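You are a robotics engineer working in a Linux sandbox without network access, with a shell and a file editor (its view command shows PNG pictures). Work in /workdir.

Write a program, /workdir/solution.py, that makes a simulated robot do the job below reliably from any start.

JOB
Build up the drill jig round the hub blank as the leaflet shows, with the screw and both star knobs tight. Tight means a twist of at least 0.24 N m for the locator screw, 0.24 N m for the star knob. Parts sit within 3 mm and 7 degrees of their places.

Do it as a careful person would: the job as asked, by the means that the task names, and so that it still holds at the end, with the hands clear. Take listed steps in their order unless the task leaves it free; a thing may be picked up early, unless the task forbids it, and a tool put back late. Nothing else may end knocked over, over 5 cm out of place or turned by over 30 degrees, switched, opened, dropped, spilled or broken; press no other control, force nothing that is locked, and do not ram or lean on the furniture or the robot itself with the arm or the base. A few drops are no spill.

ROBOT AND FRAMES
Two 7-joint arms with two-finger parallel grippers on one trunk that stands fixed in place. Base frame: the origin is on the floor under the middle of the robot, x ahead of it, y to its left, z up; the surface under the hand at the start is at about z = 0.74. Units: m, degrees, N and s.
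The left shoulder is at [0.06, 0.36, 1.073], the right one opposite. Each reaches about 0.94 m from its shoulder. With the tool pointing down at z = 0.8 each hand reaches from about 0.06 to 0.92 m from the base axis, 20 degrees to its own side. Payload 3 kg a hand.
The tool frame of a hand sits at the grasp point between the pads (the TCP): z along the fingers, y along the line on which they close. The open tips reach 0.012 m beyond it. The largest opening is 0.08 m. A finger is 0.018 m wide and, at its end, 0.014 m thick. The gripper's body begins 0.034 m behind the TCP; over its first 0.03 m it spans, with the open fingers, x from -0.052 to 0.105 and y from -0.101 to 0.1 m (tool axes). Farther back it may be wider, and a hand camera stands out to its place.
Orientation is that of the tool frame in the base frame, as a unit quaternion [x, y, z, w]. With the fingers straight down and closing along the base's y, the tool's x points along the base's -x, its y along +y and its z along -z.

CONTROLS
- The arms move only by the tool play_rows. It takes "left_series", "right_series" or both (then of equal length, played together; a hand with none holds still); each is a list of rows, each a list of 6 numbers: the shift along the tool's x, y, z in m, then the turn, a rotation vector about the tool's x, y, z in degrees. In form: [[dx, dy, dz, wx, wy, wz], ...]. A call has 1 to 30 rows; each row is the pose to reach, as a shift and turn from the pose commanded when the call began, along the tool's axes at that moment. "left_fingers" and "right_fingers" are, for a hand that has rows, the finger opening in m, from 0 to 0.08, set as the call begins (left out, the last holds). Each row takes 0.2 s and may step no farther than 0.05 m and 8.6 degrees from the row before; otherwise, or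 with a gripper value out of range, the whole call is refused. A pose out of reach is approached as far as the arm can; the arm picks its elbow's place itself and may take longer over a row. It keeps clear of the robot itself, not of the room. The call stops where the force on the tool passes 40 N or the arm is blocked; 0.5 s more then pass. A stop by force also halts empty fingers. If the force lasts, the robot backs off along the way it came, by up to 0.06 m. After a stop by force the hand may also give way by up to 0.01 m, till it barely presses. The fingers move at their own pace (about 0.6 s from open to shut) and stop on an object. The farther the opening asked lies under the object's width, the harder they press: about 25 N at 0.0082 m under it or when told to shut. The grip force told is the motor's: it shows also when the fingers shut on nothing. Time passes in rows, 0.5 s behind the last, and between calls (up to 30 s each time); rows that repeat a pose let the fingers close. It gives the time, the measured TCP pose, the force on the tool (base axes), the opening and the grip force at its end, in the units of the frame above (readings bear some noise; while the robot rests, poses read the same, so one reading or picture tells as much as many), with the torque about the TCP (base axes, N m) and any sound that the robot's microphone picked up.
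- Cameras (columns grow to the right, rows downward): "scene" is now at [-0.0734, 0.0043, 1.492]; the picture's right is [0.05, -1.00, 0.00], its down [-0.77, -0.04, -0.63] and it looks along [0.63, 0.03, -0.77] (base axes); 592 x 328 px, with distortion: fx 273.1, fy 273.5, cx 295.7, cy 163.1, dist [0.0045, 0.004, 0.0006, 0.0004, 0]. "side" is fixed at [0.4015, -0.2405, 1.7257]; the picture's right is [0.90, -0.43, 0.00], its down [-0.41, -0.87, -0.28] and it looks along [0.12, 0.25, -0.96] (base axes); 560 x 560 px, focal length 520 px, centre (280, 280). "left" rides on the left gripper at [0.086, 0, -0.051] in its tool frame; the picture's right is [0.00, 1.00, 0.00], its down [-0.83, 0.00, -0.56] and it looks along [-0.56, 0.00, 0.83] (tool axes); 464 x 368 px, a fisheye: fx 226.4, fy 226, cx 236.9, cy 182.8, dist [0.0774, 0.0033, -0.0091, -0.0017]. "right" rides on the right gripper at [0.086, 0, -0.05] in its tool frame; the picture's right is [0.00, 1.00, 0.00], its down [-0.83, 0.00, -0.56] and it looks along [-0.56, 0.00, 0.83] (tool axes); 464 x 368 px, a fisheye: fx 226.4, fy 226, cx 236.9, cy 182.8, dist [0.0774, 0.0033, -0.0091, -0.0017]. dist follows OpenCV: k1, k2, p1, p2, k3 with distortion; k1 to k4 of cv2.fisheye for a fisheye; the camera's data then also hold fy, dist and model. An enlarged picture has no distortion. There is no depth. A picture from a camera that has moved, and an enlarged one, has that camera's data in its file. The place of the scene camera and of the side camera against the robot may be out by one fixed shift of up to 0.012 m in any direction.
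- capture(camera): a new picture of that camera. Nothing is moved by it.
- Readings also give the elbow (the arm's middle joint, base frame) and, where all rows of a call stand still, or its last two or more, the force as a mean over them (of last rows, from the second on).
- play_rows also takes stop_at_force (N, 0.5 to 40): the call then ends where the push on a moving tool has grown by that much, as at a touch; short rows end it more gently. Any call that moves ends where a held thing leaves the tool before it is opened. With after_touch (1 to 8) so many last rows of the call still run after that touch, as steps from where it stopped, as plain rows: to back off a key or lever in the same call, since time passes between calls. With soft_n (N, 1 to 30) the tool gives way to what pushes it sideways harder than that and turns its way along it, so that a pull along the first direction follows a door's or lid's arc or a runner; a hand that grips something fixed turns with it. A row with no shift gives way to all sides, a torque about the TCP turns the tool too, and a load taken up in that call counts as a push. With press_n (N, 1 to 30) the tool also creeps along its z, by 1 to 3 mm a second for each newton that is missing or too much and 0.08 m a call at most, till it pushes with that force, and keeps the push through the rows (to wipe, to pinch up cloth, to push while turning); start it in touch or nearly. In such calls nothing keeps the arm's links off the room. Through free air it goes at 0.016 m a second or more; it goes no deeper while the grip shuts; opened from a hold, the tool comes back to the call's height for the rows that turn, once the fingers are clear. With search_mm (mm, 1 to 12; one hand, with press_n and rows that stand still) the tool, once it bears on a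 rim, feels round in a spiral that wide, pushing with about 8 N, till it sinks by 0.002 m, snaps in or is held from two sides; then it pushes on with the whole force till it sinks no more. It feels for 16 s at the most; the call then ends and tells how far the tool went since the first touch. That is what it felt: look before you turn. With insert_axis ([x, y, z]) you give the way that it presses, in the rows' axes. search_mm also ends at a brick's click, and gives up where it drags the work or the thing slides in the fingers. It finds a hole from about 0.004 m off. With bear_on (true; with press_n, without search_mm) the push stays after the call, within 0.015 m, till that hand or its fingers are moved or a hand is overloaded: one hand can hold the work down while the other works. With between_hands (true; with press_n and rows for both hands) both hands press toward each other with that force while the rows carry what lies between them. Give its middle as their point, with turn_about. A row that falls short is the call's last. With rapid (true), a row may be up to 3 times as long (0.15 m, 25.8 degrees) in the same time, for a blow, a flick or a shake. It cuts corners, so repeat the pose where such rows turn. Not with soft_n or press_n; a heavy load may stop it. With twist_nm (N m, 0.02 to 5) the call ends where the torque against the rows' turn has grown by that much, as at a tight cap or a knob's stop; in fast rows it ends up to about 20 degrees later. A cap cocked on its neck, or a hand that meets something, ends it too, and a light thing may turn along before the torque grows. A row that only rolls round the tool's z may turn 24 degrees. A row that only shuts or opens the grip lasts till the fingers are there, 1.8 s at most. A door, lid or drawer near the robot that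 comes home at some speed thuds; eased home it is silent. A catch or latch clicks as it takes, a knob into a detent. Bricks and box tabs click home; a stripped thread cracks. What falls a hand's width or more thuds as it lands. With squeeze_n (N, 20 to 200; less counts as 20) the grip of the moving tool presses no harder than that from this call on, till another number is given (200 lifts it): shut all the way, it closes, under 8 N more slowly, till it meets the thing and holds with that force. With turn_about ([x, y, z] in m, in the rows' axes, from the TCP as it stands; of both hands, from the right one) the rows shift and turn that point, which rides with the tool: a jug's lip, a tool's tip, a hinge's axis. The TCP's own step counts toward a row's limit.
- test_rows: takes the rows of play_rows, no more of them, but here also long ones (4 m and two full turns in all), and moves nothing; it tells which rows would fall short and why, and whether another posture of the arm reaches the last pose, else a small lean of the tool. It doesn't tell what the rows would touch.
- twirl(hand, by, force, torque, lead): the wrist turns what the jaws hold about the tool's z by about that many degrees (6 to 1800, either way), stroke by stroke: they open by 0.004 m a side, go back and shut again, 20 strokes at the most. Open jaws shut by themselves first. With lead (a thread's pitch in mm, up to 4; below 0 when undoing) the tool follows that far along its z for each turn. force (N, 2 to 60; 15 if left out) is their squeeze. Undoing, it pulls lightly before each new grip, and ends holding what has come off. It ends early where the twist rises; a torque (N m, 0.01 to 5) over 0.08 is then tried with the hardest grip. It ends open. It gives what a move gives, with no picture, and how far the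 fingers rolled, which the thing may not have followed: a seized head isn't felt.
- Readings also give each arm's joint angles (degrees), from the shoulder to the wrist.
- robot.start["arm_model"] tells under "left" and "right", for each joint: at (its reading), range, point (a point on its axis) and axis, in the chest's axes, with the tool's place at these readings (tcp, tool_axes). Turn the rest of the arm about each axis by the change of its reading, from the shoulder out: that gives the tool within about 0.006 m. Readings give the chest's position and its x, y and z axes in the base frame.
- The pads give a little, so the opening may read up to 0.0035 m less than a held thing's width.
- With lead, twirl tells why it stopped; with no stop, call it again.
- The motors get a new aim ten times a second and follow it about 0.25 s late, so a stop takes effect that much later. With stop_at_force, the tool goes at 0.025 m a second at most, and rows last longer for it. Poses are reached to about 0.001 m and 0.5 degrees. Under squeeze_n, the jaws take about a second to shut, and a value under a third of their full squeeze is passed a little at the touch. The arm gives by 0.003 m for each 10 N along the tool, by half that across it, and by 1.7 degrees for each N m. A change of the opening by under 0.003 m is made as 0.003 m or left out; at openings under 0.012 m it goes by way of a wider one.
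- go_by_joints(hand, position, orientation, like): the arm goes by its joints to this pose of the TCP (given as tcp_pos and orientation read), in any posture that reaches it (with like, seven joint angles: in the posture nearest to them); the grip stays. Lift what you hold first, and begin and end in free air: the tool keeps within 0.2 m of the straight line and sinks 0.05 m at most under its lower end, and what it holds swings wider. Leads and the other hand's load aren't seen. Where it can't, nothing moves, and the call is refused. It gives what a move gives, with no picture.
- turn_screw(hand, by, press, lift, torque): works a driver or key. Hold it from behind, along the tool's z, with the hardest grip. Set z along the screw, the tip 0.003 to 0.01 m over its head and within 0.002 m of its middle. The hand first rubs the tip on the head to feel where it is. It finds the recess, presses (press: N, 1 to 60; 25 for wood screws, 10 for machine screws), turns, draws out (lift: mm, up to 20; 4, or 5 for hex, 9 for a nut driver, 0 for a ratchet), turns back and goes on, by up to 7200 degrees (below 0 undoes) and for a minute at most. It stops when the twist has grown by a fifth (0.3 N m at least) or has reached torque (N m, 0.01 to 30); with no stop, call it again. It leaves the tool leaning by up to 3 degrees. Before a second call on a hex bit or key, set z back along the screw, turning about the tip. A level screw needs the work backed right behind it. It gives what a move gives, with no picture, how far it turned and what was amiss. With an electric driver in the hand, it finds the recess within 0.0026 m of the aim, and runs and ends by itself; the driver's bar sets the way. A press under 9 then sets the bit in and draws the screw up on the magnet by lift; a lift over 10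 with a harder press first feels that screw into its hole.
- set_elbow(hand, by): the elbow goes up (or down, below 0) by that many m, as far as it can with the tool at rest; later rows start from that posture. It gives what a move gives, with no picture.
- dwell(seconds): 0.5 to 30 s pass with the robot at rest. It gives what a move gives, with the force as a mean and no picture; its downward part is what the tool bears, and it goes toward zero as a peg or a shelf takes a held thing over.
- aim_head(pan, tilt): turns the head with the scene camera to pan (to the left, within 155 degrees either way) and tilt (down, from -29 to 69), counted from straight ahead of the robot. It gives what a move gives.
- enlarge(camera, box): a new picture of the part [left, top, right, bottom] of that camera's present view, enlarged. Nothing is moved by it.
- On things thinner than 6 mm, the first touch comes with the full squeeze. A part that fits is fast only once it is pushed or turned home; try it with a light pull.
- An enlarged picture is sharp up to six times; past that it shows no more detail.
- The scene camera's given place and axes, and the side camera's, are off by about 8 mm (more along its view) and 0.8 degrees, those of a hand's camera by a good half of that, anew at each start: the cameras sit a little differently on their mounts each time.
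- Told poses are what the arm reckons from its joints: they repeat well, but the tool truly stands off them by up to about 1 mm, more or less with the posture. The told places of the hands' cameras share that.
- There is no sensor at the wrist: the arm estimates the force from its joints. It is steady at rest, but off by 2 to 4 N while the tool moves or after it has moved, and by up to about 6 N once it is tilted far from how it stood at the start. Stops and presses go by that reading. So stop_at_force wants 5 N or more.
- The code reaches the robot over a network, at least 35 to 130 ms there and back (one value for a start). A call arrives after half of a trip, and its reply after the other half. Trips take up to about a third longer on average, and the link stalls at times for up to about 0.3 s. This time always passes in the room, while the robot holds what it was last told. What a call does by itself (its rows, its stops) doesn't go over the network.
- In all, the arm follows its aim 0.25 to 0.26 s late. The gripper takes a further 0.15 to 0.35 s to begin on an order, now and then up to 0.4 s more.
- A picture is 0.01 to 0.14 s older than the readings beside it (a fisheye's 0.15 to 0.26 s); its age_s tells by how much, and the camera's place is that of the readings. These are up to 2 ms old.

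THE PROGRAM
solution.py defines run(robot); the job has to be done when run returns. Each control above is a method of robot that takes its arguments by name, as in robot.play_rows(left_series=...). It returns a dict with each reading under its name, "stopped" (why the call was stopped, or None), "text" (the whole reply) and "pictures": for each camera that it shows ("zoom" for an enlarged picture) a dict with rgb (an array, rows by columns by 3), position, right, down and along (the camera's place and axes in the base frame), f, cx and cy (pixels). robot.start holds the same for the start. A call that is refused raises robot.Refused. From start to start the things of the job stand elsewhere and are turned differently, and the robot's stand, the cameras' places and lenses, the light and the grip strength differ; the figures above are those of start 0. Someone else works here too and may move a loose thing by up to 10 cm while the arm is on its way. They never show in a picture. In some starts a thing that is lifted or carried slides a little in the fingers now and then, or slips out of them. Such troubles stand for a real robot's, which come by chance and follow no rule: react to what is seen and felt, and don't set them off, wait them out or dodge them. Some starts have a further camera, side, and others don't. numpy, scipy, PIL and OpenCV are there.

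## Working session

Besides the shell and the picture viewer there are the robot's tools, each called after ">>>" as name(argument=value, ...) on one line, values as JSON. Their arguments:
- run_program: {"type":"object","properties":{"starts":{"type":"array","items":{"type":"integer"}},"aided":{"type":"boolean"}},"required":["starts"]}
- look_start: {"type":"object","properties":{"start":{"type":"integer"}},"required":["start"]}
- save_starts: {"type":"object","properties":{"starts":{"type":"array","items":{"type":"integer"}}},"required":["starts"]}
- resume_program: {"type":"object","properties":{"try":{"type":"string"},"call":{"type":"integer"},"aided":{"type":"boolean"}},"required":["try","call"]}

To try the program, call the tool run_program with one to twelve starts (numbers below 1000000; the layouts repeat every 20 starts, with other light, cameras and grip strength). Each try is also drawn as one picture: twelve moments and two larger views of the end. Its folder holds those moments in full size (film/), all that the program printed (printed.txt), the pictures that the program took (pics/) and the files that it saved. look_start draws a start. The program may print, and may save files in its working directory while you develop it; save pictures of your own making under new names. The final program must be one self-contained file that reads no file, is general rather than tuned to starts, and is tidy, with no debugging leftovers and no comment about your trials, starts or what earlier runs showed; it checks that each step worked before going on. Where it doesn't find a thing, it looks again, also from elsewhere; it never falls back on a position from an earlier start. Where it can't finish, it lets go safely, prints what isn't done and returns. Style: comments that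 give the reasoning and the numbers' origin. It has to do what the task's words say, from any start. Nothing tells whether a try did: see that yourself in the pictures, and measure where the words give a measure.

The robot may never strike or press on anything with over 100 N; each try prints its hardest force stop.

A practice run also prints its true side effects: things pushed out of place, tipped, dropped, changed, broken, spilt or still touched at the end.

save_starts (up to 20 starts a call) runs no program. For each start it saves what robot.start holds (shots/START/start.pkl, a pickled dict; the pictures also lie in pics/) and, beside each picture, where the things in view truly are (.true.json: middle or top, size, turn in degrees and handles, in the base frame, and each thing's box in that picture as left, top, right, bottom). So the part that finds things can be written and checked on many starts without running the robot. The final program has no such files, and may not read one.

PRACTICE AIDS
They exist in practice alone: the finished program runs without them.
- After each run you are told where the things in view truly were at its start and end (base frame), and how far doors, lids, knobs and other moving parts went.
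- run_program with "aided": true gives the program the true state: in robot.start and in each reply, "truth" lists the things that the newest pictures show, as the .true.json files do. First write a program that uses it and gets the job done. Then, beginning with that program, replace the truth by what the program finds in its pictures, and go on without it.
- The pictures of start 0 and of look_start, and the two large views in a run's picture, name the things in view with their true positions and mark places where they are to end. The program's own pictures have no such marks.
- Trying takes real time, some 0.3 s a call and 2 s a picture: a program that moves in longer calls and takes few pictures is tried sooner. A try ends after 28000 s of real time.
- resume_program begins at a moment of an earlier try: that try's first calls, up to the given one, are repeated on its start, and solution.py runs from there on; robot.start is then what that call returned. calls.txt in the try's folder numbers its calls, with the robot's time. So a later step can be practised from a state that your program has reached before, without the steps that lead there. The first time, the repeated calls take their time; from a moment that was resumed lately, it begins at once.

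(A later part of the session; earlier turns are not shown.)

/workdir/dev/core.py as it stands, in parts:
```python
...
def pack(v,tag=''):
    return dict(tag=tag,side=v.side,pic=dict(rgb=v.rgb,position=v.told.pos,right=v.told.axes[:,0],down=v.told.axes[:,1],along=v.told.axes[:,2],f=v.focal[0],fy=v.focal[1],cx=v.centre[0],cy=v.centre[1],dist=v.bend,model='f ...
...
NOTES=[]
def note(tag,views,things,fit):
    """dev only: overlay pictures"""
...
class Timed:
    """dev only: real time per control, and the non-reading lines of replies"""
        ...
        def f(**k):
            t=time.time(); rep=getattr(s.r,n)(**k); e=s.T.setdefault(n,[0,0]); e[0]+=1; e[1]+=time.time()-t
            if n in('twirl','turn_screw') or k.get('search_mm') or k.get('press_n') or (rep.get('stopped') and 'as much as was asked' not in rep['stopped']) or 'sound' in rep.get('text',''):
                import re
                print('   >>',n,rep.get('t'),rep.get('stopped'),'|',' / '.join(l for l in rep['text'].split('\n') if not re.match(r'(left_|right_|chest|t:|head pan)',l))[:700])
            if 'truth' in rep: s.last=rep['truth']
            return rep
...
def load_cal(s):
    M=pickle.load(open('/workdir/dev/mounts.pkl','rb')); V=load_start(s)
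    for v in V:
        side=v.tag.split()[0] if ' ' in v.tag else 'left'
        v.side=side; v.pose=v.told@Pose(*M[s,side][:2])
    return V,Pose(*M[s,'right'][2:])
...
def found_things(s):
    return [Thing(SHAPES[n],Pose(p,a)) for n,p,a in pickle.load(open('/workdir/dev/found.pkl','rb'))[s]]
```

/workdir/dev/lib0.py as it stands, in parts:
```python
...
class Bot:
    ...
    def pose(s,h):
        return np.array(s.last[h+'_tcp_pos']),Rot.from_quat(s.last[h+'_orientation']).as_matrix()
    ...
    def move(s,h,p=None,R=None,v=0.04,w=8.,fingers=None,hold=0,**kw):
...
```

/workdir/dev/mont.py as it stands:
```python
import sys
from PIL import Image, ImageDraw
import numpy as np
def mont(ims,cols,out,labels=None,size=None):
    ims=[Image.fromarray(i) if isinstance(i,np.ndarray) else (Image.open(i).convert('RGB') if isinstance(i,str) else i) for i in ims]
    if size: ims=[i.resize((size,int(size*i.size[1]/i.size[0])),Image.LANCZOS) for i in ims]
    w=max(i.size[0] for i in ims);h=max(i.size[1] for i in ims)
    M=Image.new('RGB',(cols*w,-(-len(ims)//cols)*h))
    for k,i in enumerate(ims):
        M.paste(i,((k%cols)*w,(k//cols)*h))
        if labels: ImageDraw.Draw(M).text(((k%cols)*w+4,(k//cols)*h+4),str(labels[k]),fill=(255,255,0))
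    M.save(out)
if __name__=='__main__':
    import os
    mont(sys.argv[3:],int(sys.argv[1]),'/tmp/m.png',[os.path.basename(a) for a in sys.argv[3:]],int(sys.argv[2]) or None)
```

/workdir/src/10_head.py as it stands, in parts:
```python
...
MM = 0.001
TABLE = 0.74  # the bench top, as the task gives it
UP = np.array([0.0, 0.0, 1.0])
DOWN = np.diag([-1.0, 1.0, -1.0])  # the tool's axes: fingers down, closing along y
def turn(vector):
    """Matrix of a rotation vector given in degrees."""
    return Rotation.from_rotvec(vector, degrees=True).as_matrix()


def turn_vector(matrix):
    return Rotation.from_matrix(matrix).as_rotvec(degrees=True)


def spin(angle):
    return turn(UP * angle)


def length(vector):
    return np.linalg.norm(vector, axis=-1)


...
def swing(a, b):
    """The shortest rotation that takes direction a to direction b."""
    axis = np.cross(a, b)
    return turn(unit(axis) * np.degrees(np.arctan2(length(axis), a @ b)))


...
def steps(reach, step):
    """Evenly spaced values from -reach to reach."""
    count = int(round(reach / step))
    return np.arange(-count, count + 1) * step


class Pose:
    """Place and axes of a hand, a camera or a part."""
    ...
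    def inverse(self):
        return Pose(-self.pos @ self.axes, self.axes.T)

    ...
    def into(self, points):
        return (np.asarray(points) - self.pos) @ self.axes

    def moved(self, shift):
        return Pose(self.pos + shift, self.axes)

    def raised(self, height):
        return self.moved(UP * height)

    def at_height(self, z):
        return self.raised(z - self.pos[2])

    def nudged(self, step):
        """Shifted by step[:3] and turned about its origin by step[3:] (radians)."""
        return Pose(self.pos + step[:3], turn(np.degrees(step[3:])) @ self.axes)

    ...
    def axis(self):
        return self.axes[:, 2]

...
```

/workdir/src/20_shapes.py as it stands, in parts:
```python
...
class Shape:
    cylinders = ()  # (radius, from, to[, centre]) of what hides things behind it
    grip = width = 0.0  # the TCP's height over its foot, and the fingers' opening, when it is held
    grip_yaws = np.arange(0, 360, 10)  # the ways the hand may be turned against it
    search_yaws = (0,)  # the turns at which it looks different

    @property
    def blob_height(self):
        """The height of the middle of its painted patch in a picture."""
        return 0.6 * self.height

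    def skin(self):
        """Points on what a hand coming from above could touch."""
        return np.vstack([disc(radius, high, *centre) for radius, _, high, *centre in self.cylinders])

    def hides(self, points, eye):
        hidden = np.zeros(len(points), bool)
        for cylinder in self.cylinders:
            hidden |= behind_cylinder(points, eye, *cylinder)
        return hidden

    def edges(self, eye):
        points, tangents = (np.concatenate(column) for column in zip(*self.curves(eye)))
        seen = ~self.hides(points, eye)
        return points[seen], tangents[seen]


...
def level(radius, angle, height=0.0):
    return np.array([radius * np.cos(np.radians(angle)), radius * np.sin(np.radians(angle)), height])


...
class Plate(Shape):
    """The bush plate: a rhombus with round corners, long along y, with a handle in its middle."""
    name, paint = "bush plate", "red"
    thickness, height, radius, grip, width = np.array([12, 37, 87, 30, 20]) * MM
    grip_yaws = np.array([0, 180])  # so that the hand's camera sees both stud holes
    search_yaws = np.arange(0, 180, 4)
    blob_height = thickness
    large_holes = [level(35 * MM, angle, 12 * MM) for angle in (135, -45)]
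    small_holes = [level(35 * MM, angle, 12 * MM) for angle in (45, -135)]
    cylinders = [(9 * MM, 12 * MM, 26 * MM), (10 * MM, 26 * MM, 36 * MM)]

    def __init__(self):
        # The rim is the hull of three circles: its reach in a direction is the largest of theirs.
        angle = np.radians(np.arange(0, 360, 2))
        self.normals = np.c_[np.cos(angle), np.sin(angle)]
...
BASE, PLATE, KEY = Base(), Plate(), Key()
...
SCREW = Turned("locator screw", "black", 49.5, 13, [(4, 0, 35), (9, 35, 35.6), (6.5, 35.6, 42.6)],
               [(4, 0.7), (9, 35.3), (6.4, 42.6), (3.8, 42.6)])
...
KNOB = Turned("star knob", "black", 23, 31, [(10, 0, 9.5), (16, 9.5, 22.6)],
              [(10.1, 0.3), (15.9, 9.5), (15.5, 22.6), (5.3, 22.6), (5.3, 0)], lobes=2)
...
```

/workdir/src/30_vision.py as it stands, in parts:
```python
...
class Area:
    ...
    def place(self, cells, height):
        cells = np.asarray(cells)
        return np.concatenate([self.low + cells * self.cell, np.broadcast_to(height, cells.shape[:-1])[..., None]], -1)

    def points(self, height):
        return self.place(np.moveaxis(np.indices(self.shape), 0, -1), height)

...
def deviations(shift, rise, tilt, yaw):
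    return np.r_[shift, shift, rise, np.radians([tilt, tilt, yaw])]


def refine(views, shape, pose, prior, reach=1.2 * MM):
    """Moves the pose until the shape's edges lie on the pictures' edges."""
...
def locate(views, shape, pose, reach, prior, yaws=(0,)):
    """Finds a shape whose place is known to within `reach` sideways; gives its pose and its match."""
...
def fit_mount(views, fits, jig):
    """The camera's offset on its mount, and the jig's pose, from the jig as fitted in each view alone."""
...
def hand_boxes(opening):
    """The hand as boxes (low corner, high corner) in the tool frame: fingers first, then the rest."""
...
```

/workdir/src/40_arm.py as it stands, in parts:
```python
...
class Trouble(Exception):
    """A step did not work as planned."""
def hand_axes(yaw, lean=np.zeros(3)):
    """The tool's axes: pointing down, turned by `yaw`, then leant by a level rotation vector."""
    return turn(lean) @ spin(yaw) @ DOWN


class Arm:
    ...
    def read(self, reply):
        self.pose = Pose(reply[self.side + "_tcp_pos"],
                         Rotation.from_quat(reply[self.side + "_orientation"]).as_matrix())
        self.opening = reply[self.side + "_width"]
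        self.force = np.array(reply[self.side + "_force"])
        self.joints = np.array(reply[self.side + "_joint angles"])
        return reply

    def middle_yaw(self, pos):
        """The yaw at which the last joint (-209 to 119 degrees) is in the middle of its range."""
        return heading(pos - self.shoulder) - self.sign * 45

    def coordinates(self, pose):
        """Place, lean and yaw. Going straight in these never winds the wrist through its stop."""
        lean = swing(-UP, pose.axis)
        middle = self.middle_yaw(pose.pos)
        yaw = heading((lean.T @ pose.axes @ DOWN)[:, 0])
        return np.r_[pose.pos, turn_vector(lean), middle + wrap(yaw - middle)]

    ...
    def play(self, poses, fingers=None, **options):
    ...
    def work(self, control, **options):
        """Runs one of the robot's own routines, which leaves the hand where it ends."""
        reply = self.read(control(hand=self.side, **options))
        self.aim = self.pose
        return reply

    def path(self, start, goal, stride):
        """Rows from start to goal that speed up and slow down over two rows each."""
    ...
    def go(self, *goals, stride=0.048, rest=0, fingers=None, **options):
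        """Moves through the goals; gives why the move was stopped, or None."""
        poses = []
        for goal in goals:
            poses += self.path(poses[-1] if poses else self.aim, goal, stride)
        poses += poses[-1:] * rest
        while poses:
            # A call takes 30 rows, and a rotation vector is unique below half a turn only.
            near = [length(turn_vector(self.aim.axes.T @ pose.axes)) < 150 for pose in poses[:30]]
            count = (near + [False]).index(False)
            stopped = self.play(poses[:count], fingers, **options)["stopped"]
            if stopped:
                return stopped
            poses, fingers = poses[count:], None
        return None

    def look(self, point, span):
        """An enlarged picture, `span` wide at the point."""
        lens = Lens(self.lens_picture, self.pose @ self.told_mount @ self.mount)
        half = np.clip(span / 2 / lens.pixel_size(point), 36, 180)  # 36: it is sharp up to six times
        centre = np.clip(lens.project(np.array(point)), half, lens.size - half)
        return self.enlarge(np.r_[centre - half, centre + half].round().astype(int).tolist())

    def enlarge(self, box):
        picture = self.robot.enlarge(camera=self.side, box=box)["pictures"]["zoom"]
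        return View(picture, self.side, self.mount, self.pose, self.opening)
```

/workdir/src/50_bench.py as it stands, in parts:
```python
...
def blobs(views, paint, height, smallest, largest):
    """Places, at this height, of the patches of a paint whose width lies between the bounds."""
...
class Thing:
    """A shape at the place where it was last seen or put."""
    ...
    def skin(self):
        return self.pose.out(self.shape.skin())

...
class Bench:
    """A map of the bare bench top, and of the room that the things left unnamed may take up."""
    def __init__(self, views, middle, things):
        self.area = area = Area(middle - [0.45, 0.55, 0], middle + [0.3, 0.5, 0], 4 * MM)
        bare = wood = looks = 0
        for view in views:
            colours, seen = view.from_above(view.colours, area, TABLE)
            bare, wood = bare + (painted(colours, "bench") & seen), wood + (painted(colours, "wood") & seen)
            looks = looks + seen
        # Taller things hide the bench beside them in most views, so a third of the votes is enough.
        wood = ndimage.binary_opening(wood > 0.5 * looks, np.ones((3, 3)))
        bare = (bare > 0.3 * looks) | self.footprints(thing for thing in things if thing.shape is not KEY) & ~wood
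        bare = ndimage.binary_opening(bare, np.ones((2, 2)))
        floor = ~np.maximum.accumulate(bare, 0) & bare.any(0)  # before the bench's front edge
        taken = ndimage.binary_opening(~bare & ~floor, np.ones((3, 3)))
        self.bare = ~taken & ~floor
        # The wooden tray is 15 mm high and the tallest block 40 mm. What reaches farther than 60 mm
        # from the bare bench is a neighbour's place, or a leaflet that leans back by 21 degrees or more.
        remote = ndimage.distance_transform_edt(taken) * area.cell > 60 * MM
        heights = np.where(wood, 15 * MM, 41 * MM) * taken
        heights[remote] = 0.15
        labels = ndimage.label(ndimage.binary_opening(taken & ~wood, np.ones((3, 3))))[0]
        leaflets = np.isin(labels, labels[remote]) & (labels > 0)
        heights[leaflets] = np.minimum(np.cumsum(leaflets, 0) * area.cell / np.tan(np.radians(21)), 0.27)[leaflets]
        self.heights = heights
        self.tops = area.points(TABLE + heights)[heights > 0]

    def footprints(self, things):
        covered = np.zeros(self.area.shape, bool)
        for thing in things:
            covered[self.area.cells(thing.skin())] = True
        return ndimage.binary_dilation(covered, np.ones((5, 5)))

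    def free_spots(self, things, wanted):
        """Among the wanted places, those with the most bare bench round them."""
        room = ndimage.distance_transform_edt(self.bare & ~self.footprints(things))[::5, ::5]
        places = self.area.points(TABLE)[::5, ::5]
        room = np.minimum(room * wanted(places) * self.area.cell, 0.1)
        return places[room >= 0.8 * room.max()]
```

View /tmp/m.png

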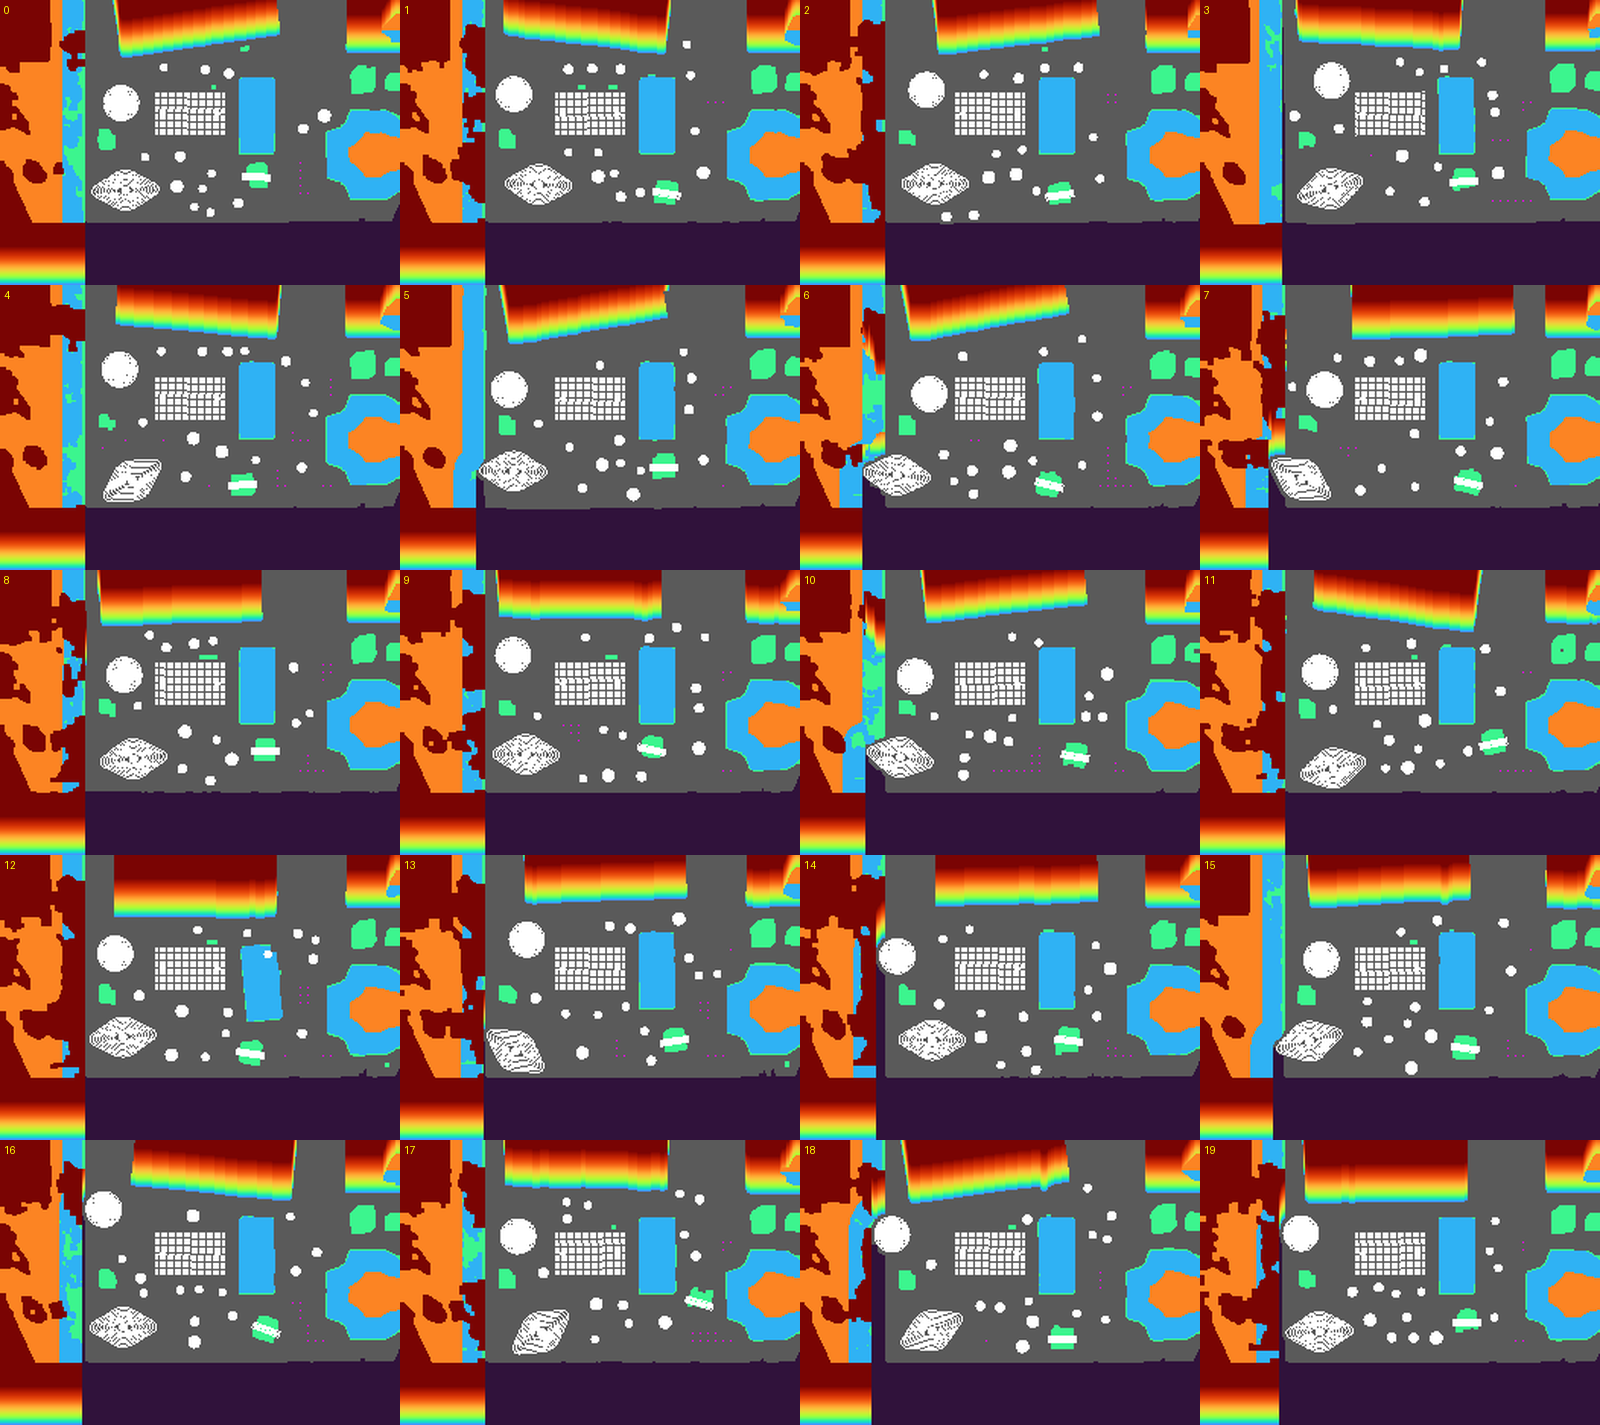

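```bash
cd /workdir && python3 - <<'E'
s=open('/workdir/src/50_bench.py').read()
a=s.index('        # Taller things hide'); b=s.index('    def footprints')
s=s[:a]+'''        # Taller things hide the bench beside them in most views, so a third of the votes is enough.
        bare, wood = bare > 0.3 * looks, ndimage.binary_opening(wood > 0.5 * looks, np.ones((3, 3)))
        beside = np.broadcast_to(bare.mean(0) < 0.1, area.shape)  # beyond the bench's side edge
        floor = ~np.maximum.accumulate(ndimage.binary_opening(bare), 0) & ~beside  # before its front edge
        named = self.footprints(thing for thing in things if thing.shape is not KEY) & ~wood
        taken = ndimage.binary_opening(~(bare | floor | named) | beside, np.ones((4, 4)))
        self.bare = ~taken & ~floor
        # The wooden tray is 15 mm high and the tallest block 40 mm. What reaches farther than 60 mm
        # from the bare bench is a neighbour's place, or a leaflet that leans back by 21 degrees or more.
        remote = ndimage.distance_transform_edt(taken) * area.cell > 60 * MM
        heights = np.where(remote, 0.15, np.where(wood, 15 * MM, 41 * MM) * (taken & ~beside))
        labels = ndimage.label(ndimage.binary_opening(taken & ~wood & ~beside, np.ones((3, 3))))[0]
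        leaflets = np.isin(labels, labels[remote]) & (labels > 0)
        ramps = np.cumsum(leaflets, 0) * area.cell / np.tan(np.radians(21))
        heights[leaflets] = np.minimum(ramps[leaflets], 0.27)
        self.heights = heights
        self.tops = area.points(TABLE + heights)[heights > 0]

'''+s[b:]
open('/workdir/src/50_bench.py','w').write(s)

s=open('/workdir/src/40_arm.py').read()
s=s.replace('''    def coordinates(self, pose):''','''    def spare_reach(self, tool):
        """How much farther the elbow could stretch at this pose.

        The wrist's centre lies 0.21 behind the TCP and 0.088 beside the tool's
        axis, and gets at most 0.719 away from the shoulder.
        """
        shoulder = tool.into(self.shoulder) + [0, 0, 0.21]
        return 0.719 - np.hypot(length(shoulder[:2]) - 0.088, shoulder[2])

    def coordinates(self, pose):''')
open('/workdir/src/40_arm.py','w').write(s)
E
cat > src/60_job.py <<'E'
# ---------------------------------------------------------------------------
# The job
# ---------------------------------------------------------------------------

TRAVEL = TABLE + 0.245  # at this TCP height the hand's body passes over the 0.27 high leaflet
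WIDE_VIEW = [100, 0, 374, 274]  # the part of a hand camera's picture that shows the bench below it


class Step:
    """A part and its seat in the jig's frame.

    `host` is the step whose part guides it in, `entry` how far over its seat it first meets
    that part, and `thread` how far over its seat it has to be turned from, by `lead` mm a turn.
    """

    def __init__(self, shape, place, height, host=None, entry=0, thread=0, lead=0):
        self.shape, self.seat, self.host = shape, Pose([*place[:2], height * MM]), host
        self.entry, self.thread, self.lead = entry * MM, thread * MM, lead


def leaflet_steps():
    """The steps in the leaflet's order; the heights (mm) were measured by touch."""
    middle = (0, 0)
    base = Step(BASE, middle, 0)
    locator = Step(LOCATOR, middle, 17, base, entry=3)
    plate = Step(PLATE, middle, 62, base, entry=24.4)
    return [base, locator,
            Step(SCREW, middle, 8.7, locator, entry=35.3, thread=6.3, lead=1.25),
            *(Step(BUTTON, hole, 11, base, entry=9) for hole in BASE.holes),
            Step(HUB, middle, 29.5, base, entry=14.5),
            *(Step(SLEEVE, stud, 20, base, entry=66.4) for stud in BASE.studs),
            plate,
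            *(Step(KNOB, stud, 74, plate, entry=12.4, thread=11, lead=1.5) for stud in BASE.studs),
            *(Step(LARGE_BUSH, hole, 62, plate, entry=12) for hole in PLATE.large_holes),
            *(Step(SMALL_BUSH, hole, 62, plate, entry=12) for hole in PLATE.small_holes)]


def clearance(tool, opening, points):
    """The least gap between the points and the hand on its way along its axis to this pose."""
    local = tool.into(points)
    local = local[(local[:, 2] < 11.5 * MM) & (length(local[:, :2]) < 0.13), None]
    low, high = hand_boxes(opening).transpose(1, 0, 2)
    gaps = np.maximum(low - local, local - high)
    gaps[..., 2] = local[..., 2] - high[:, 2]
    return gaps.max(2).min(initial=1.0)


def grasp(shape, yaw, pitch):
    """The tool in the part's frame; pitched, it stays higher by what its tips' corners dip."""
    angle = np.radians(pitch)
    dip = (12 * np.cos(angle) + 9 * abs(np.sin(angle)) - 12) * MM
    return Pose(UP * (shape.grip + dip), hand_axes(yaw) @ turn([0, pitch, 0]))


def upright(pose):
    return Pose(pose.pos, spin(pose.yaw))


def backed_off(tool, distance):
    return tool.moved(-distance * tool.axis)
E
cat > /tmp/a.py <<'E'
exec(open('/workdir/dev/core.py').read())
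class FA(Arm):
    def __init__(s,side): s.side=side; s.sign=1 if side=='left' else -1; s.shoulder=np.array([0.06,0.36*s.sign,1.073])
arms=[FA('left'),FA('right')]
for s in range(20):
    V,jig=load_cal(s)
    S=[v for v in V if 'survey' in v.tag]
    F=found_things(s)
    B=Bench(S,jig.pos,F+[Thing(BASE,jig)])
    steps_=leaflet_steps(); built=[Thing(BASE,jig)]; out=[]
    for st in steps_[1:]:
        part=[f for f in F if f.shape is st.shape][0]; F.remove(part)
        pts=np.vstack([B.tops]+[t.skin() for t in F+built]); 
        def best(tools,op,p):
            r=[(min(clearance(t,op,p),0.012),a.side) for t in tools for a in arms if a.spare_reach(t)>0.012 and abs(a.coordinates(t)[6]-a.middle_yaw(t.pos))<150]
            return max(r) if r else (-1,'')
        p=pts[length(pts[:,:2]-part.pose.pos[:2])<0.22]
        op=2*part.shape.radius+0.012 if part.shape is KNOB else part.shape.width+0.012
        c=best([part.pose@grasp(st.shape,y,0) for y in st.shape.grip_yaws],op,p)
        if c[0]<0.005:
            c2=[best([part.pose@grasp(st.shape,y,pp) for y in st.shape.grip_yaws],op,p)[0]/MM for pp in (-20,-10,10,20)]
            out.append(f'{st.shape.name[:9]}@{(part.pose.pos-jig.pos)[:2].round(2)} {c[0]/MM:.0f} {np.round(c2)}')
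        seat=jig@st.seat
        c=best([seat@grasp(st.shape,y,0) for y in st.shape.grip_yaws],st.shape.width+0.010,pts)
        if c[0]<0.003: out.append(f'PLACE {st.shape.name[:9]} {c[0]/MM:.1f}')
        built.append(Thing(st.shape,seat))
    print(s,out)
E
python3 /tmp/a.py
```

```text
0 ['large dri@[ 0.12 -0.04] 2 [-9. -3.  7.  2.]']
1 ['spacer sl@[0.12 0.06] -1000 [12. 12. 12. 12.]', 'spacer sl@[ 0.12 -0.08] -1000 [12. 12.  4. 11.]', 'large dri@[ 0.12 -0.01] -1000 [   -8. -1000. -1000.     2.]', 'large dri@[-0.21 -0.13] -3 [8. 4. 4. 4.]', 'small dri@[ 0.18 -0.25] -1000 [12. 10.  1.  6.]']
2 ['rest butt@[-0.2  -0.12] -4 [4. 3. 3. 4.]', 'rest butt@[0.1  0.02] -1000 [ 4. 10.  7. 12.]']
3 ['rest butt@[-0.14 -0.13] 5 [11.  7.  7. 11.]', 'small dri@[ 0.11 -0.08] 2 [-8. -5.  7.  7.]']
4 ['rest butt@[ 0.13 -0.14] 5 [ 5.  5. -0.  0.]', 'star knob@[-0.11 -0.01] 3 [12.  8.  8. 12.]']
5 ['small dri@[-0.19 -0.13] -6 [ 2. -1. -1.  2.]']
6 ['bush plat@[-0.2   0.24] -15 [-11. -13. -13. -11.]']
7 ['bush plat@[-0.21  0.23] -7 [8. 2. 2. 8.]', 'star knob@[ 0.11 -0.08] -5 [-16. -14.  -4.   0.]']
8 ['large dri@[0.1  0.06] -1 [-17.  -8.   6.   9.]']
9 []
10 ['bush plat@[-0.19  0.24] -9 [-2. -5. -5. -2.]']
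11 ['star knob@[-0.1  -0.09] 0 [-3.  4.  4.  3.]', 'large dri@[-0.18 -0.21] -2 [8. 4. 4. 5.]', 'large dri@[ 0.09 -0.25] 3 [12. 12.  3. 12.]']
12 ['small dri@[ 0.1  -0.02] -7 [-17. -15. -11.  -8.]']
13 ['large dri@[ 0.11 -0.05] 1 [-10.  -6.   8.  12.]']
14 ['small dri@[0.1  0.05] -1 [-13.  -8.   3.  12.]']
15 ['small dri@[-0.09  0.06] 1 [12. 12.  2. 12.]']
16 ['star knob@[ 0.1  -0.01] -12 [-16. -16.  -5.   9.]', 'small dri@[-0.1   0.03] -1 [12.  9.  8. 12.]']
17 ['small dri@[0.13 0.01] -2 [-2. -3.  7.  4.]']
18 ['star knob@[-0.18 -0.11] 5 [12. 12.  9. 12.]', 'large dri@[ 0.09 -0.1 ] 2 [2. 1. 3. 2.]']
19 ['rest butt@[-0.17 -0.27] -0 [7. 8. 8. 7.]', 'hub blank@[0.05 0.23] 4 [12.  9. 12. 12.]']
```

```bash
cd /workdir && cat >> src/60_job.py <<'E'


def overhead(tool):
    """The pose at travelling height from which the hand comes straight along its axis."""
    return backed_off(tool, max(TRAVEL - tool.pos[2], 0) / max(-tool.axis[2], 0.5))


class Job:
    def __init__(self, robot):
        self.robot = robot
        self.arms = [Arm(robot, "left"), Arm(robot, "right")]
        self.steps = leaflet_steps()
        self.done = self.steps[:1]  # the base is there from the start
        self.jig = self.bench = None
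        self.loose = []  # the key and the parts that stand on the bench
        self.bumps = []  # poses of the tool that ran into something
        self.surveys = 0

    # -- Moving about -------------------------------------------------------

    def park(self, arm):
        arm.move(overhead(arm.aim), Pose([0.35, arm.sign * 0.5, 1.05], DOWN))

    def travel(self, arm, goal, fingers=None):
        """Up, across and down to the goal, with the other arm out of the way."""
        for other in self.arms:
            if other is not arm and other.aim.pos[1] * other.sign < 0.49:
                self.park(other)
        arm.move(overhead(arm.aim), overhead(goal), goal, rest=1, fingers=fingers)

    def built(self, steps=None):
        return [Thing(step.shape, self.jig @ step.seat) for step in steps or self.done]

    def obstacles(self, things, place):
        points = np.vstack([self.bench.tops, *(thing.skin() for thing in things)])
        return points[length((points - place)[:, :2]) < 0.22]

    def cost(self, arm, tool, opening, points):
        """How awkward a pose is; one unit counts like a millimetre less room for the hand."""
        wrist = abs(arm.coordinates(tool)[6] - arm.middle_yaw(tool.pos))
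        if wrist > 150 or arm.spare_reach(tool) < 10 * MM:
            return np.inf
        bumps = sum(length(tool.pos - bump.pos) < 30 * MM and length(turn_vector(tool.axes @ bump.axes.T)) < 35
                    for bump in self.bumps)
        tight = max(10 - clearance(tool, opening, points) / MM, 0)
        return tight + max(tight - 6, 0) + wrist / 60 + max(3 - arm.spare_reach(tool) / 0.03, 0) + 15 * bumps

    # -- Looking round ------------------------------------------------------

    def find_jig(self):
        """Finds the base by its green recess, then calibrates both hand cameras on it."""
        arm = self.arms[0]
        for lookout in ((0.55, 0.03), (0.55, -0.12), (0.55, 0.2), (0.68, 0.03), (0.45, 0.03)):
            self.travel(arm, Pose([*lookout, 1.05], DOWN))
            views = [arm.enlarge(WIDE_VIEW)]
            fits = [locate(views, BASE, Pose([*place[:2], TABLE]), 9 * MM, deviations(5 * MM, 8 * MM, 0.3, 4),
                           steps(90, 4) + half_turn)
                    for place in blobs(views, "green", 18 * MM, 10 * MM, 35 * MM) for half_turn in (0, 180)]
            self.jig, fit = max(fits, key=lambda option: option[1], default=(None, 0))
            if fit > 0.45 and all(self.calibrate(each) for each in self.arms[::-1]):
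                return
        raise Trouble("the jig's base was not found")

    def calibrate(self, arm):
        """Views the base from six sides, which tells how the camera really sits on the hand."""
        views, fits = [], []
        for yaw, back, height, lean in ((20, 0.04, 0.15, 0), (-60, 0.04, 0.15, 0), (-150, 0.04, 0.15, 0),
                                        (-90, 0, 0.17, -20), (-90, 0.02, 0.17, 22), (-30, 0, 0.22, 0)):
            axes = hand_axes(arm.sign * yaw)
            goal = Pose(self.jig.pos + UP * height - back * axes[:, 0], axes @ turn([0, lean, 0]))
            if views:
                arm.move(goal, rest=1)
            else:
                self.travel(arm, goal)
            views.append(arm.look(self.jig.pos + UP * 0.03, 0.22))
            fits.append(locate(views[-1:], BASE, self.jig, 20 * MM, deviations(10 * MM, 8 * MM, 0.5, 3))[0])
        mount, jig, error = fit_mount(views, fits, self.jig)
        print(f"{arm.side} camera calibrated to {error / MM:.2f} mm")
        if error < 0.7 * MM:
            arm.mount, self.jig = mount, upright(jig)
        return error < 0.7 * MM

    def on_bench(self, place):
        """Whether a place belongs to this job's stretch of the bench, not to a neighbour's."""
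        ahead, left, _ = place - self.jig.pos
        return -0.35 < ahead < 0.27 and -0.48 < left < 0.4

    def survey(self):
        """Pictures the whole bench, each time from other places, and finds what is not yet built in."""
        shift = level(0.03, 137 * self.surveys) * (self.surveys > 0)
        self.surveys += 1
        views = []
        for arm in sorted(self.arms, key=lambda arm: abs(arm.aim.pos[1])):
            near, far = (0.02, 0.21) if arm.sign > 0 else (-0.14, -0.33)
            for ahead, left in ((0.05, near), (0.05, far), (-0.09, far), (-0.09, near), (-0.23, near), (-0.23, far)):
                self.travel(arm, Pose(self.jig.pos + [ahead, left, 0] + shift, DOWN).at_height(TRAVEL), fingers=0.08)
                views.append(arm.enlarge(WIDE_VIEW))
        missing = [KEY] + [step.shape for step in self.steps if step not in self.done]
        self.loose = identify(views, missing, self.built(), self.on_bench)
        if self.bench is None:
            self.bench = Bench(views, self.jig.pos, self.built() + self.loose)
        print(f"found {len(self.loose)} of {len(missing)} loose things")

    def see_jig(self, views, host, reach):
        """Brings the jig's pose up to date from the part that the next one goes into."""
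        prior = deviations(3 * MM, 2 * MM, 0.2, 0.5)
        pose, fit = locate(views, host.shape, self.jig @ host.seat, reach, prior)
        if fit > 0.25:
            self.jig = upright(pose) @ host.seat.inverse()
        return fit > 0.25

    # -- Picking up and setting down ----------------------------------------

    def best_grasp(self, part, built):
        """The least awkward way to take a part, as (cost, arm, the tool in the part's frame)."""
        shape = part.shape
        points = self.obstacles([thing for thing in built + self.loose if thing is not part], part.pose.pos)
        options = []
        for pitch in shape.pitches:
            penalty = 4 + abs(pitch) / 10 if pitch else 0  # a pitched grip has to be changed later
            if options and min(option[0] for option in options) < penalty:
                break
            for arm, yaw in itertools.product(self.arms, shape.grip_yaws):
                tool = grasp(shape, yaw, pitch)
                options.append((self.cost(arm, part.pose @ tool, shape.opening, points) + penalty, arm, tool))
        return min(options, key=lambda option: option[0])

    def pick(self, arm, part, tool):
        """Closes in on the part in three stages, looking at each, and lifts it."""
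        shape, views = part.shape, []
        self.travel(arm, backed_off(part.pose @ tool, 70 * MM), fingers=shape.opening)
        for gap, reach, least in ((70, 9, 0.35), (25, 3, 0.3), (0, 2, 0.2)):
            goal = backed_off(part.pose @ tool, gap * MM)
            if views and arm.go(goal, stride=5 * MM, rest=1, stop_at_force=10) and arm.gap_to(goal) > 2 * MM:
                self.bumps.append(part.pose @ tool)
                raise Trouble(f"the hand met something on its way to the {shape.name}")
            views.append(arm.look(part.middle, 2 * shape.radius + (26 + 2 * reach) * MM))
            pose, fit = locate(views[-1:], shape, part.pose, reach * MM, deviations(5 * MM, 0.1 * MM, 0.01, 5),
                               steps(8, 4) if len(views) == 1 and len(shape.search_yaws) > 1 else (0,))
            if fit < least:
                self.loose.remove(part)
                raise Trouble(f"the {shape.name} is not where it was")
            part.pose = upright(refine(views, shape, pose, deviations(3 * MM, 3 * MM, 0.01, 3)))
        hold = arm.pose.inverse() @ part.pose
        hold.pos[1] = 0  # the pads centre it
        arm.grip(0)
        self.loose.remove(part)
        arm.held = Thing(shape, hold)
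        if not arm.holds():
            arm.grip(shape.opening)
            arm.held = None
            raise Trouble(f"the fingers did not close on the {shape.name}")
        arm.move(arm.aim.raised(12 * MM), stride=6 * MM)

    def see_held(self, arm, view):
        """Measures the held part again, as it may have slid or turned between the pads."""
        shape, hold = arm.held
        if not arm.holds():
            raise Trouble(f"the {shape.name} has slipped out of the fingers")
        pose = refine([view], shape, view.tool @ hold, deviations(0.5 * MM, 0.5 * MM, 0.3, 2))
        fit = match([view], shape, pose)
        tilted = [view.tool @ Pose(np.zeros(3), turn([0, pitch, 0])) @ hold for pitch in steps(24, 3)]
        slid = search([view], shape, tilted, -steps(7 * MM, 0.5 * MM)[:, None] * UP - 5 * MM * UP, 0.6 * MM)
        slid = refine([view], shape, slid, deviations(0.5 * MM, 1 * MM, 2, 2))
        slid_fit = match([view], shape, slid)
        print("   held", (view.tool.inverse() @ pose).pos / MM, round(pose.tilt, 1), round(fit, 2), "| slid",
              (view.tool.inverse() @ slid).pos / MM, round(slid.tilt, 1), round(slid_fit, 2), "was", hold.pos / MM, arm.opening)
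        if slid_fit > fit + 0.12:
            pose = slid
        if pose.tilt < 1.5:
            pose = Pose(pose.pos, swing(pose.axis, view.tool.axes @ hold.axis) @ pose.axes)
        arm.held.pose = view.tool.inverse() @ pose

    def best_tool(self, arm, poses):
        """Of the poses for the held part, the index of the one that is least awkward for the hand."""
        shape, hold = arm.held
        things = self.built() + self.loose
        points = {place: self.obstacles(things, place) for place in {tuple(pose.pos) for pose in poses}}
        costs = [self.cost(arm, pose @ hold.inverse(), shape.opening, points[tuple(pose.pos)]) for pose in poses]
        if min(costs) == np.inf:
            raise Trouble(f"the {arm.side} arm cannot bring the {shape.name} to its place")
        return int(np.argmin(costs))

    def release(self, arm):
        arm.grip(arm.held.shape.opening)
        arm.held = None
        arm.move(backed_off(arm.aim, 45 * MM), rest=1)

    def set_down(self, arm):
        """Stands the held part on a free spot of the bench, well away from the leaflet."""
        def wanted(places):
            return (places[..., 0] < self.jig.pos[0] + 0.03) & (length((places - arm.shoulder)[..., :2]) < 0.72)

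        shape = arm.held.shape
        spots = self.bench.free_spots(self.built() + self.loose, wanted)
        poses = [Pose([*spot[:2], self.jig.pos[2]], spin(yaw)) for spot in spots for yaw in range(0, 360, 30)]
        pose = poses[self.best_tool(arm, poses)]
        self.travel(arm, (pose @ arm.held.pose.inverse()).raised(25 * MM))
        self.see_held(arm, arm.look_at_held())
        goal = pose @ arm.held.pose.inverse()
        arm.move(goal.raised(6 * MM), stride=8 * MM)
        arm.go(goal.raised(-8 * MM), stride=1.5 * MM, stop_at_force=7)
        self.loose.append(Thing(shape, upright(arm.pose @ arm.held.pose).at_height(pose.pos[2])))
        self.release(arm)

    def fetch(self, shape):
        """Ends with a part of this shape held from straight above; gives the arm."""
        for _ in range(3):
            if not any(part.shape is shape for part in self.loose):
                self.survey()
            options = [(*self.best_grasp(part, self.built()), part) for part in self.loose if part.shape is shape]
            if not options:
                raise Trouble(f"no {shape.name} was found")
            cost, arm, tool, part = min(options, key=lambda option: option[0])
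            if cost == np.inf:
                raise Trouble(f"the {shape.name} is out of reach")
            print(f"   pick {arm.side} cost {cost:.1f} at {part.pose.pos} yaw {arm.coordinates(part.pose @ tool)[6]:.0f} pitch {180 - tool.tilt:.0f}")
            self.pick(arm, part, tool)
            if tool.tilt > 179:
                return arm
            self.set_down(arm)
        raise Trouble(f"the {shape.name} could not be taken from above")

    def make_room(self):
        """Moves into the open those parts that the growing jig would shut in."""
        for part in [part for part in self.loose if part.shape.radius < 30 * MM]:
            turn_of_part = max(k for k, step in enumerate(self.steps) if step.shape is part.shape)
            later = self.best_grasp(part, self.built(self.steps[:turn_of_part]))[0]
            if later > 14:
                cost, arm, tool = self.best_grasp(part, self.built())
                print("   make room", part.shape.name, later, cost)
                if cost < later - 3:
                    self.pick(arm, part, tool)
                    self.set_down(arm)

    # -- Fitting the parts --------------------------------------------------

    def line_up(self, arm, step, yaws):
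        """Brings the held thing over the step's seat by sight; gives the tool's pose for it there."""
        shape, views = arm.held.shape, []
        seats = [step.seat @ Pose(np.zeros(3), spin(yaw)) for yaw in yaws]
        seat = seats[self.best_tool(arm, [self.jig @ seat for seat in seats])]
        for gap, around, reach in ((55, 110, 6), (8, 50, 2)):
            goal = (self.jig @ seat @ arm.held.pose.inverse()).raised(step.entry + gap * MM)
            if views:
                arm.move(goal, stride=20 * MM, rest=1)
            else:
                self.travel(arm, goal)
            view = arm.look((self.jig @ seat).out(UP * (step.entry + gap * MM / 3)), 2 * shape.radius + around * MM)
            view.blockers = self.built()
            self.see_held(arm, view)
            view.blockers.append(Thing(shape, view.tool @ arm.held.pose))
            views.append(view)
            if not self.see_jig(views, step.host, reach * MM):
                raise Trouble(f"the {step.host.shape.name} is not where it was")
        return self.jig @ seat @ arm.held.pose.inverse()

    def lower(self, arm, goal, entry):
        """Feels the held thing down into its place, which it first meets `entry` over the goal."""
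        arm.move(goal.raised(entry + 3 * MM), stride=2 * MM, rest=1)
        arm.settle(goal.raised(entry + 2 * MM))
        arm.go(goal.raised(-4 * MM), stride=1.5 * MM, stop_at_force=8)
        print("   down", (arm.pose.pos - goal.pos) / MM, arm.force)
        for _ in range(2):
            if arm.pose.pos[2] - goal.pos[2] < min(2 * MM, 0.3 * entry):
                break
            arm.search()
            print("   searched", (arm.pose.pos - goal.pos) / MM, arm.force)
        if not arm.holds():
            raise Trouble(f"the {arm.held.shape.name} has slipped out of the fingers")
        return arm.pose.pos[2] - goal.pos[2]

    def screw_down(self, arm, step, torque):
        """Turns the held part down its thread with the fingers; they end open."""
        arm.held = None
        for _ in range(6):
            reply = arm.work(self.robot.twirl, by=1800, force=20, torque=torque, lead=step.lead)
            print("   twirl", arm.pose.pos, reply[arm.side + "_wrist_torque"])
            if reply["stopped"]:
                return
        raise Trouble(f"the {step.shape.name} does not get tight")

    def check_seat(self, arm, step):
        """Looks at the part and its host in one picture; a part that is off counts as loose again."""
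        shape, pose = step.shape, self.jig @ step.seat
        view = arm.look(pose.out(UP * shape.height / 2), 2 * shape.radius + 70 * MM)
        view.blockers = self.built(self.done + [step])
        self.see_jig([view], step.host, 1.5 * MM)
        seat = self.jig @ step.seat
        pose, fit = locate([view], shape, seat, 3 * MM, deviations(0.5 * MM, 2 * MM, 1.5, 5),
                           shape.search_yaws if shape is KNOB else (0,))
        print("   seat", (pose.pos - seat.pos) / MM, round(pose.tilt, 1), round(fit, 2))

    def fit(self, step):
        shape = step.shape
        arm = self.fetch(shape)
        goal = self.line_up(arm, step, shape.seat_yaws)
        short = self.lower(arm, goal.raised(step.thread), step.entry - step.thread)
        if short > 3 * MM:
            raise Trouble(f"the {shape.name} stays {short / MM:.0f} mm over its seat")
        if step.lead:
            self.screw_down(arm, step, 0.45 if shape is KNOB else 0.06)
            print("   turned to", (arm.pose.pos - goal.pos) / MM)
            arm.grip(shape.opening)
            arm.move(backed_off(arm.aim, 45 * MM), rest=1)
        else:
            self.release(arm)
        self.check_seat(arm, step)
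        self.done.append(step)

    def tighten_screw(self, screw):
        """Tightens the locator screw with the key and puts that back into its block."""
        arm = self.fetch(KEY)
        home = arm.aim.raised(-12 * MM) @ arm.held.pose
        head = Step(KEY, (0, 0), (screw.seat.pos[2] + SCREW.height) / MM, screw.host)
        goal = self.line_up(arm, head, KEY.seat_yaws)
        arm.settle(goal.raised(4 * MM))
        for _ in range(3):
            reply = arm.work(self.robot.turn_screw, by=1080, press=10, lift=5, torque=0.5)
            print("   key", (arm.pose.pos - goal.pos) / MM, reply[arm.side + "_wrist_torque"], arm.pose.tilt)
            arm.look_at_held()
            if reply["stopped"]:
                break
        arm.move(backed_off(arm.aim, 15 * MM), stride=4 * MM)
        self.travel(arm, (home @ arm.held.pose.inverse()).raised(55 * MM))
        self.see_held(arm, arm.look_at_held())
        short = self.lower(arm, home @ arm.held.pose.inverse(), 40 * MM)
        self.loose.append(Thing(KEY, home))
        self.release(arm)

    def recover(self):
        """After trouble: the hands go up, and set down what they still hold."""
        for arm in self.arms:
            if arm.held and not arm.holds():
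                arm.held = None
            arm.go(backed_off(arm.aim, 25 * MM), stride=5 * MM) if arm.aim.pos[2] < TRAVEL - 25 * MM else None
            arm.go(overhead(arm.aim))
            if arm.held:
                self.set_down(arm)

    def attempt(self, action, *arguments):
        """Tries an action up to five times."""
        for tries_left in range(4, -1, -1):
            try:
                return action(*arguments)
            except Trouble as trouble:
                print("trouble:", trouble)
                self.recover()
                if not tries_left:
                    raise

    def build(self):
        self.attempt(self.find_jig)
        self.attempt(self.survey)
        self.attempt(self.make_room)
        for step in self.steps[1:]:
            print("==", step.shape.name)
            self.attempt(self.fit, step)
            if step.shape is SCREW:
                self.attempt(self.tighten_screw, step)
        for arm in self.arms:
            self.park(arm)
E
python3 - <<'E'
s=open('/workdir/src/40_arm.py').read()
s=s.replace('''    def look(self, point, span):''','''    def move(self, *goals, **options):
        """A move through free air."""
        stopped = self.go(*goals, **options)
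        if stopped:
            raise Trouble(f"the {self.side} arm was stopped: {stopped}")

    def gap_to(self, goal):
        return length(self.pose.pos - goal.pos)

    def settle(self, goal):
        """A short move, repeated until the joints' sticking has left less than 0.4 mm sideways."""
        for _ in range(3):
            self.move(goal, stride=2 * MM, rest=1)
            if length((self.pose.pos - goal.pos)[:2]) < 0.4 * MM:
                return

    def search(self):
        """Has the robot feel round for the hole that the held thing has just missed."""
        self.play([self.aim] * 2, press_n=10, search_mm=3)
        self.aim = self.pose

    def grip(self, opening):
        self.play([self.aim], fingers=opening)

    def holds(self):
        """The pads give, so the opening reads up to 3.5 mm less than the held thing's width."""
        return -3.5 * MM < self.opening - self.held.shape.width < 2 * MM

    def look_at_held(self):
        shape, hold = self.held
        return self.look(self.pose.out(hold.out(UP * shape.height / 2)), max(2 * shape.radius, shape.height) + 40 * MM)

    def look(self, point, span):''')
s=s.replace('''        for goal in goals:
            poses += self.path(poses[-1] if poses else self.aim, goal, stride)
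        poses += poses[-1:] * rest
''','''        for goal in goals:
            start = poses[-1] if poses else self.aim
            if goal is goals[-1] and not poses or not start.matches(goal):
                poses += self.path(start, goal, stride)
        poses += poses[-1:] * rest
''')
open('/workdir/src/40_arm.py','w').write(s)
s=open('/workdir/src/10_head.py').read()
s=s.replace('''    def nudged(self''','''    def matches(self, other, distance=MM, angle=0.5):
        return length(self.pos - other.pos) < distance and length(turn_vector(self.axes @ other.axes.T)) < angle

    def nudged(self''')
open('/workdir/src/10_head.py','w').write(s)
s=open('/workdir/src/60_job.py').read()
s=s.replace('''sum(length(tool.pos - bump.pos) < 30 * MM and length(turn_vector(tool.axes @ bump.axes.T)) < 35
                    for bump in self.bumps)''','''sum(tool.matches(bump, 30 * MM, 35) for bump in self.bumps)''')
open('/workdir/src/60_job.py','w').write(s)
s=open('/workdir/src/20_shapes.py').read()
s=s.replace('''    grip_yaws = np.arange(0, 360, 10)  # the ways the hand may be turned against it
''','''    grip_yaws = seat_yaws = np.arange(0, 360, 10)  # the ways the hand may be turned against it, and it in its seat
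    pitches = (0, 10, -10, 20, -20, 30, -30)  # the ways the hand may lean about its closing line
    lobes = 0.0
''')
s=s.replace('''    @property
    def blob_height(self):''','''    @property
    def opening(self):
        """The fingers' opening that leaves 5 mm on each side of it."""
        return self.width + 3 * self.lobes + 10 * MM

    @property
    def blob_height(self):''')
s=s.replace("    grip_yaws = np.array([0, 180])  # so that","    grip_yaws = seat_yaws = np.array([0, 180])  # so that")
s=s.replace('''    grip_yaws = np.array([0, 180])
    search_yaws = np.arange(0, 180, 6)
''','''    grip_yaws, pitches = np.array([0, 180]), (0,)
    search_yaws = np.arange(0, 180, 6)
''')
open('/workdir/src/20_shapes.py','w').write(s)
E
cat >> dev/core.py <<'E'
def dev_run(robot,body):
    """dev only: log to a file, overlay every match outside the surveys"""
    import time,traceback
    global match,identify
    out=sys.stdout; sys.stdout=open('log.txt','w',buffering=1); t0=time.time()
    robot=Timed(robot); m0,i0=match,identify; quiet=[0]; last=[None]
    def m(views,shape,pose,slack=0.3*MM):
        f=m0(views,shape,pose,slack)
        if not quiet[0] and views:
            note(sys._getframe(2 if sys._getframe(1).f_code.co_name=='locate' else 1).f_code.co_name,views[-1:],[Thing(shape,pose)],f)
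        return f
    def i(views,*a,**k):
        quiet[0]+=1
        pickle.dump([pack(v,'survey') for v in views],open(f'survey{len(NOTES):03d}.pkl','wb'))
        try: r=i0(views,*a,**k)
        finally: quiet[0]-=1
        print('   identified',[(t.shape.name[:9],*t.pose.pos.round(3).tolist()) for t in r]); return r
    match,identify=m,i
    try: body(robot)
    except Exception: traceback.print_exc(file=sys.stdout)
    print('real',time.time()-t0,robot.T)
    sys.stdout=out
    print(''.join(l for l in open('log.txt') if l.startswith(('trouble','Traceback','NOT','not done')))[:1200])
E
cat > dev/mk.sh <<'E'
# snapshot the sources into one dev file, so later edits do not disturb queued runs
cd /workdir; (cat src/*.py; grep -v "^for _f in sorted" dev/core.py; cat ${1:-dev/main.py}) > solution.py; python3 -c "exec(open('/workdir/solution.py').read())"
E
cat > dev/main.py <<'E'
def run(robot):
    dev_run(robot,lambda r:Job(r).build())
E
sh dev/mk.sh
```

```text
(no output)
```

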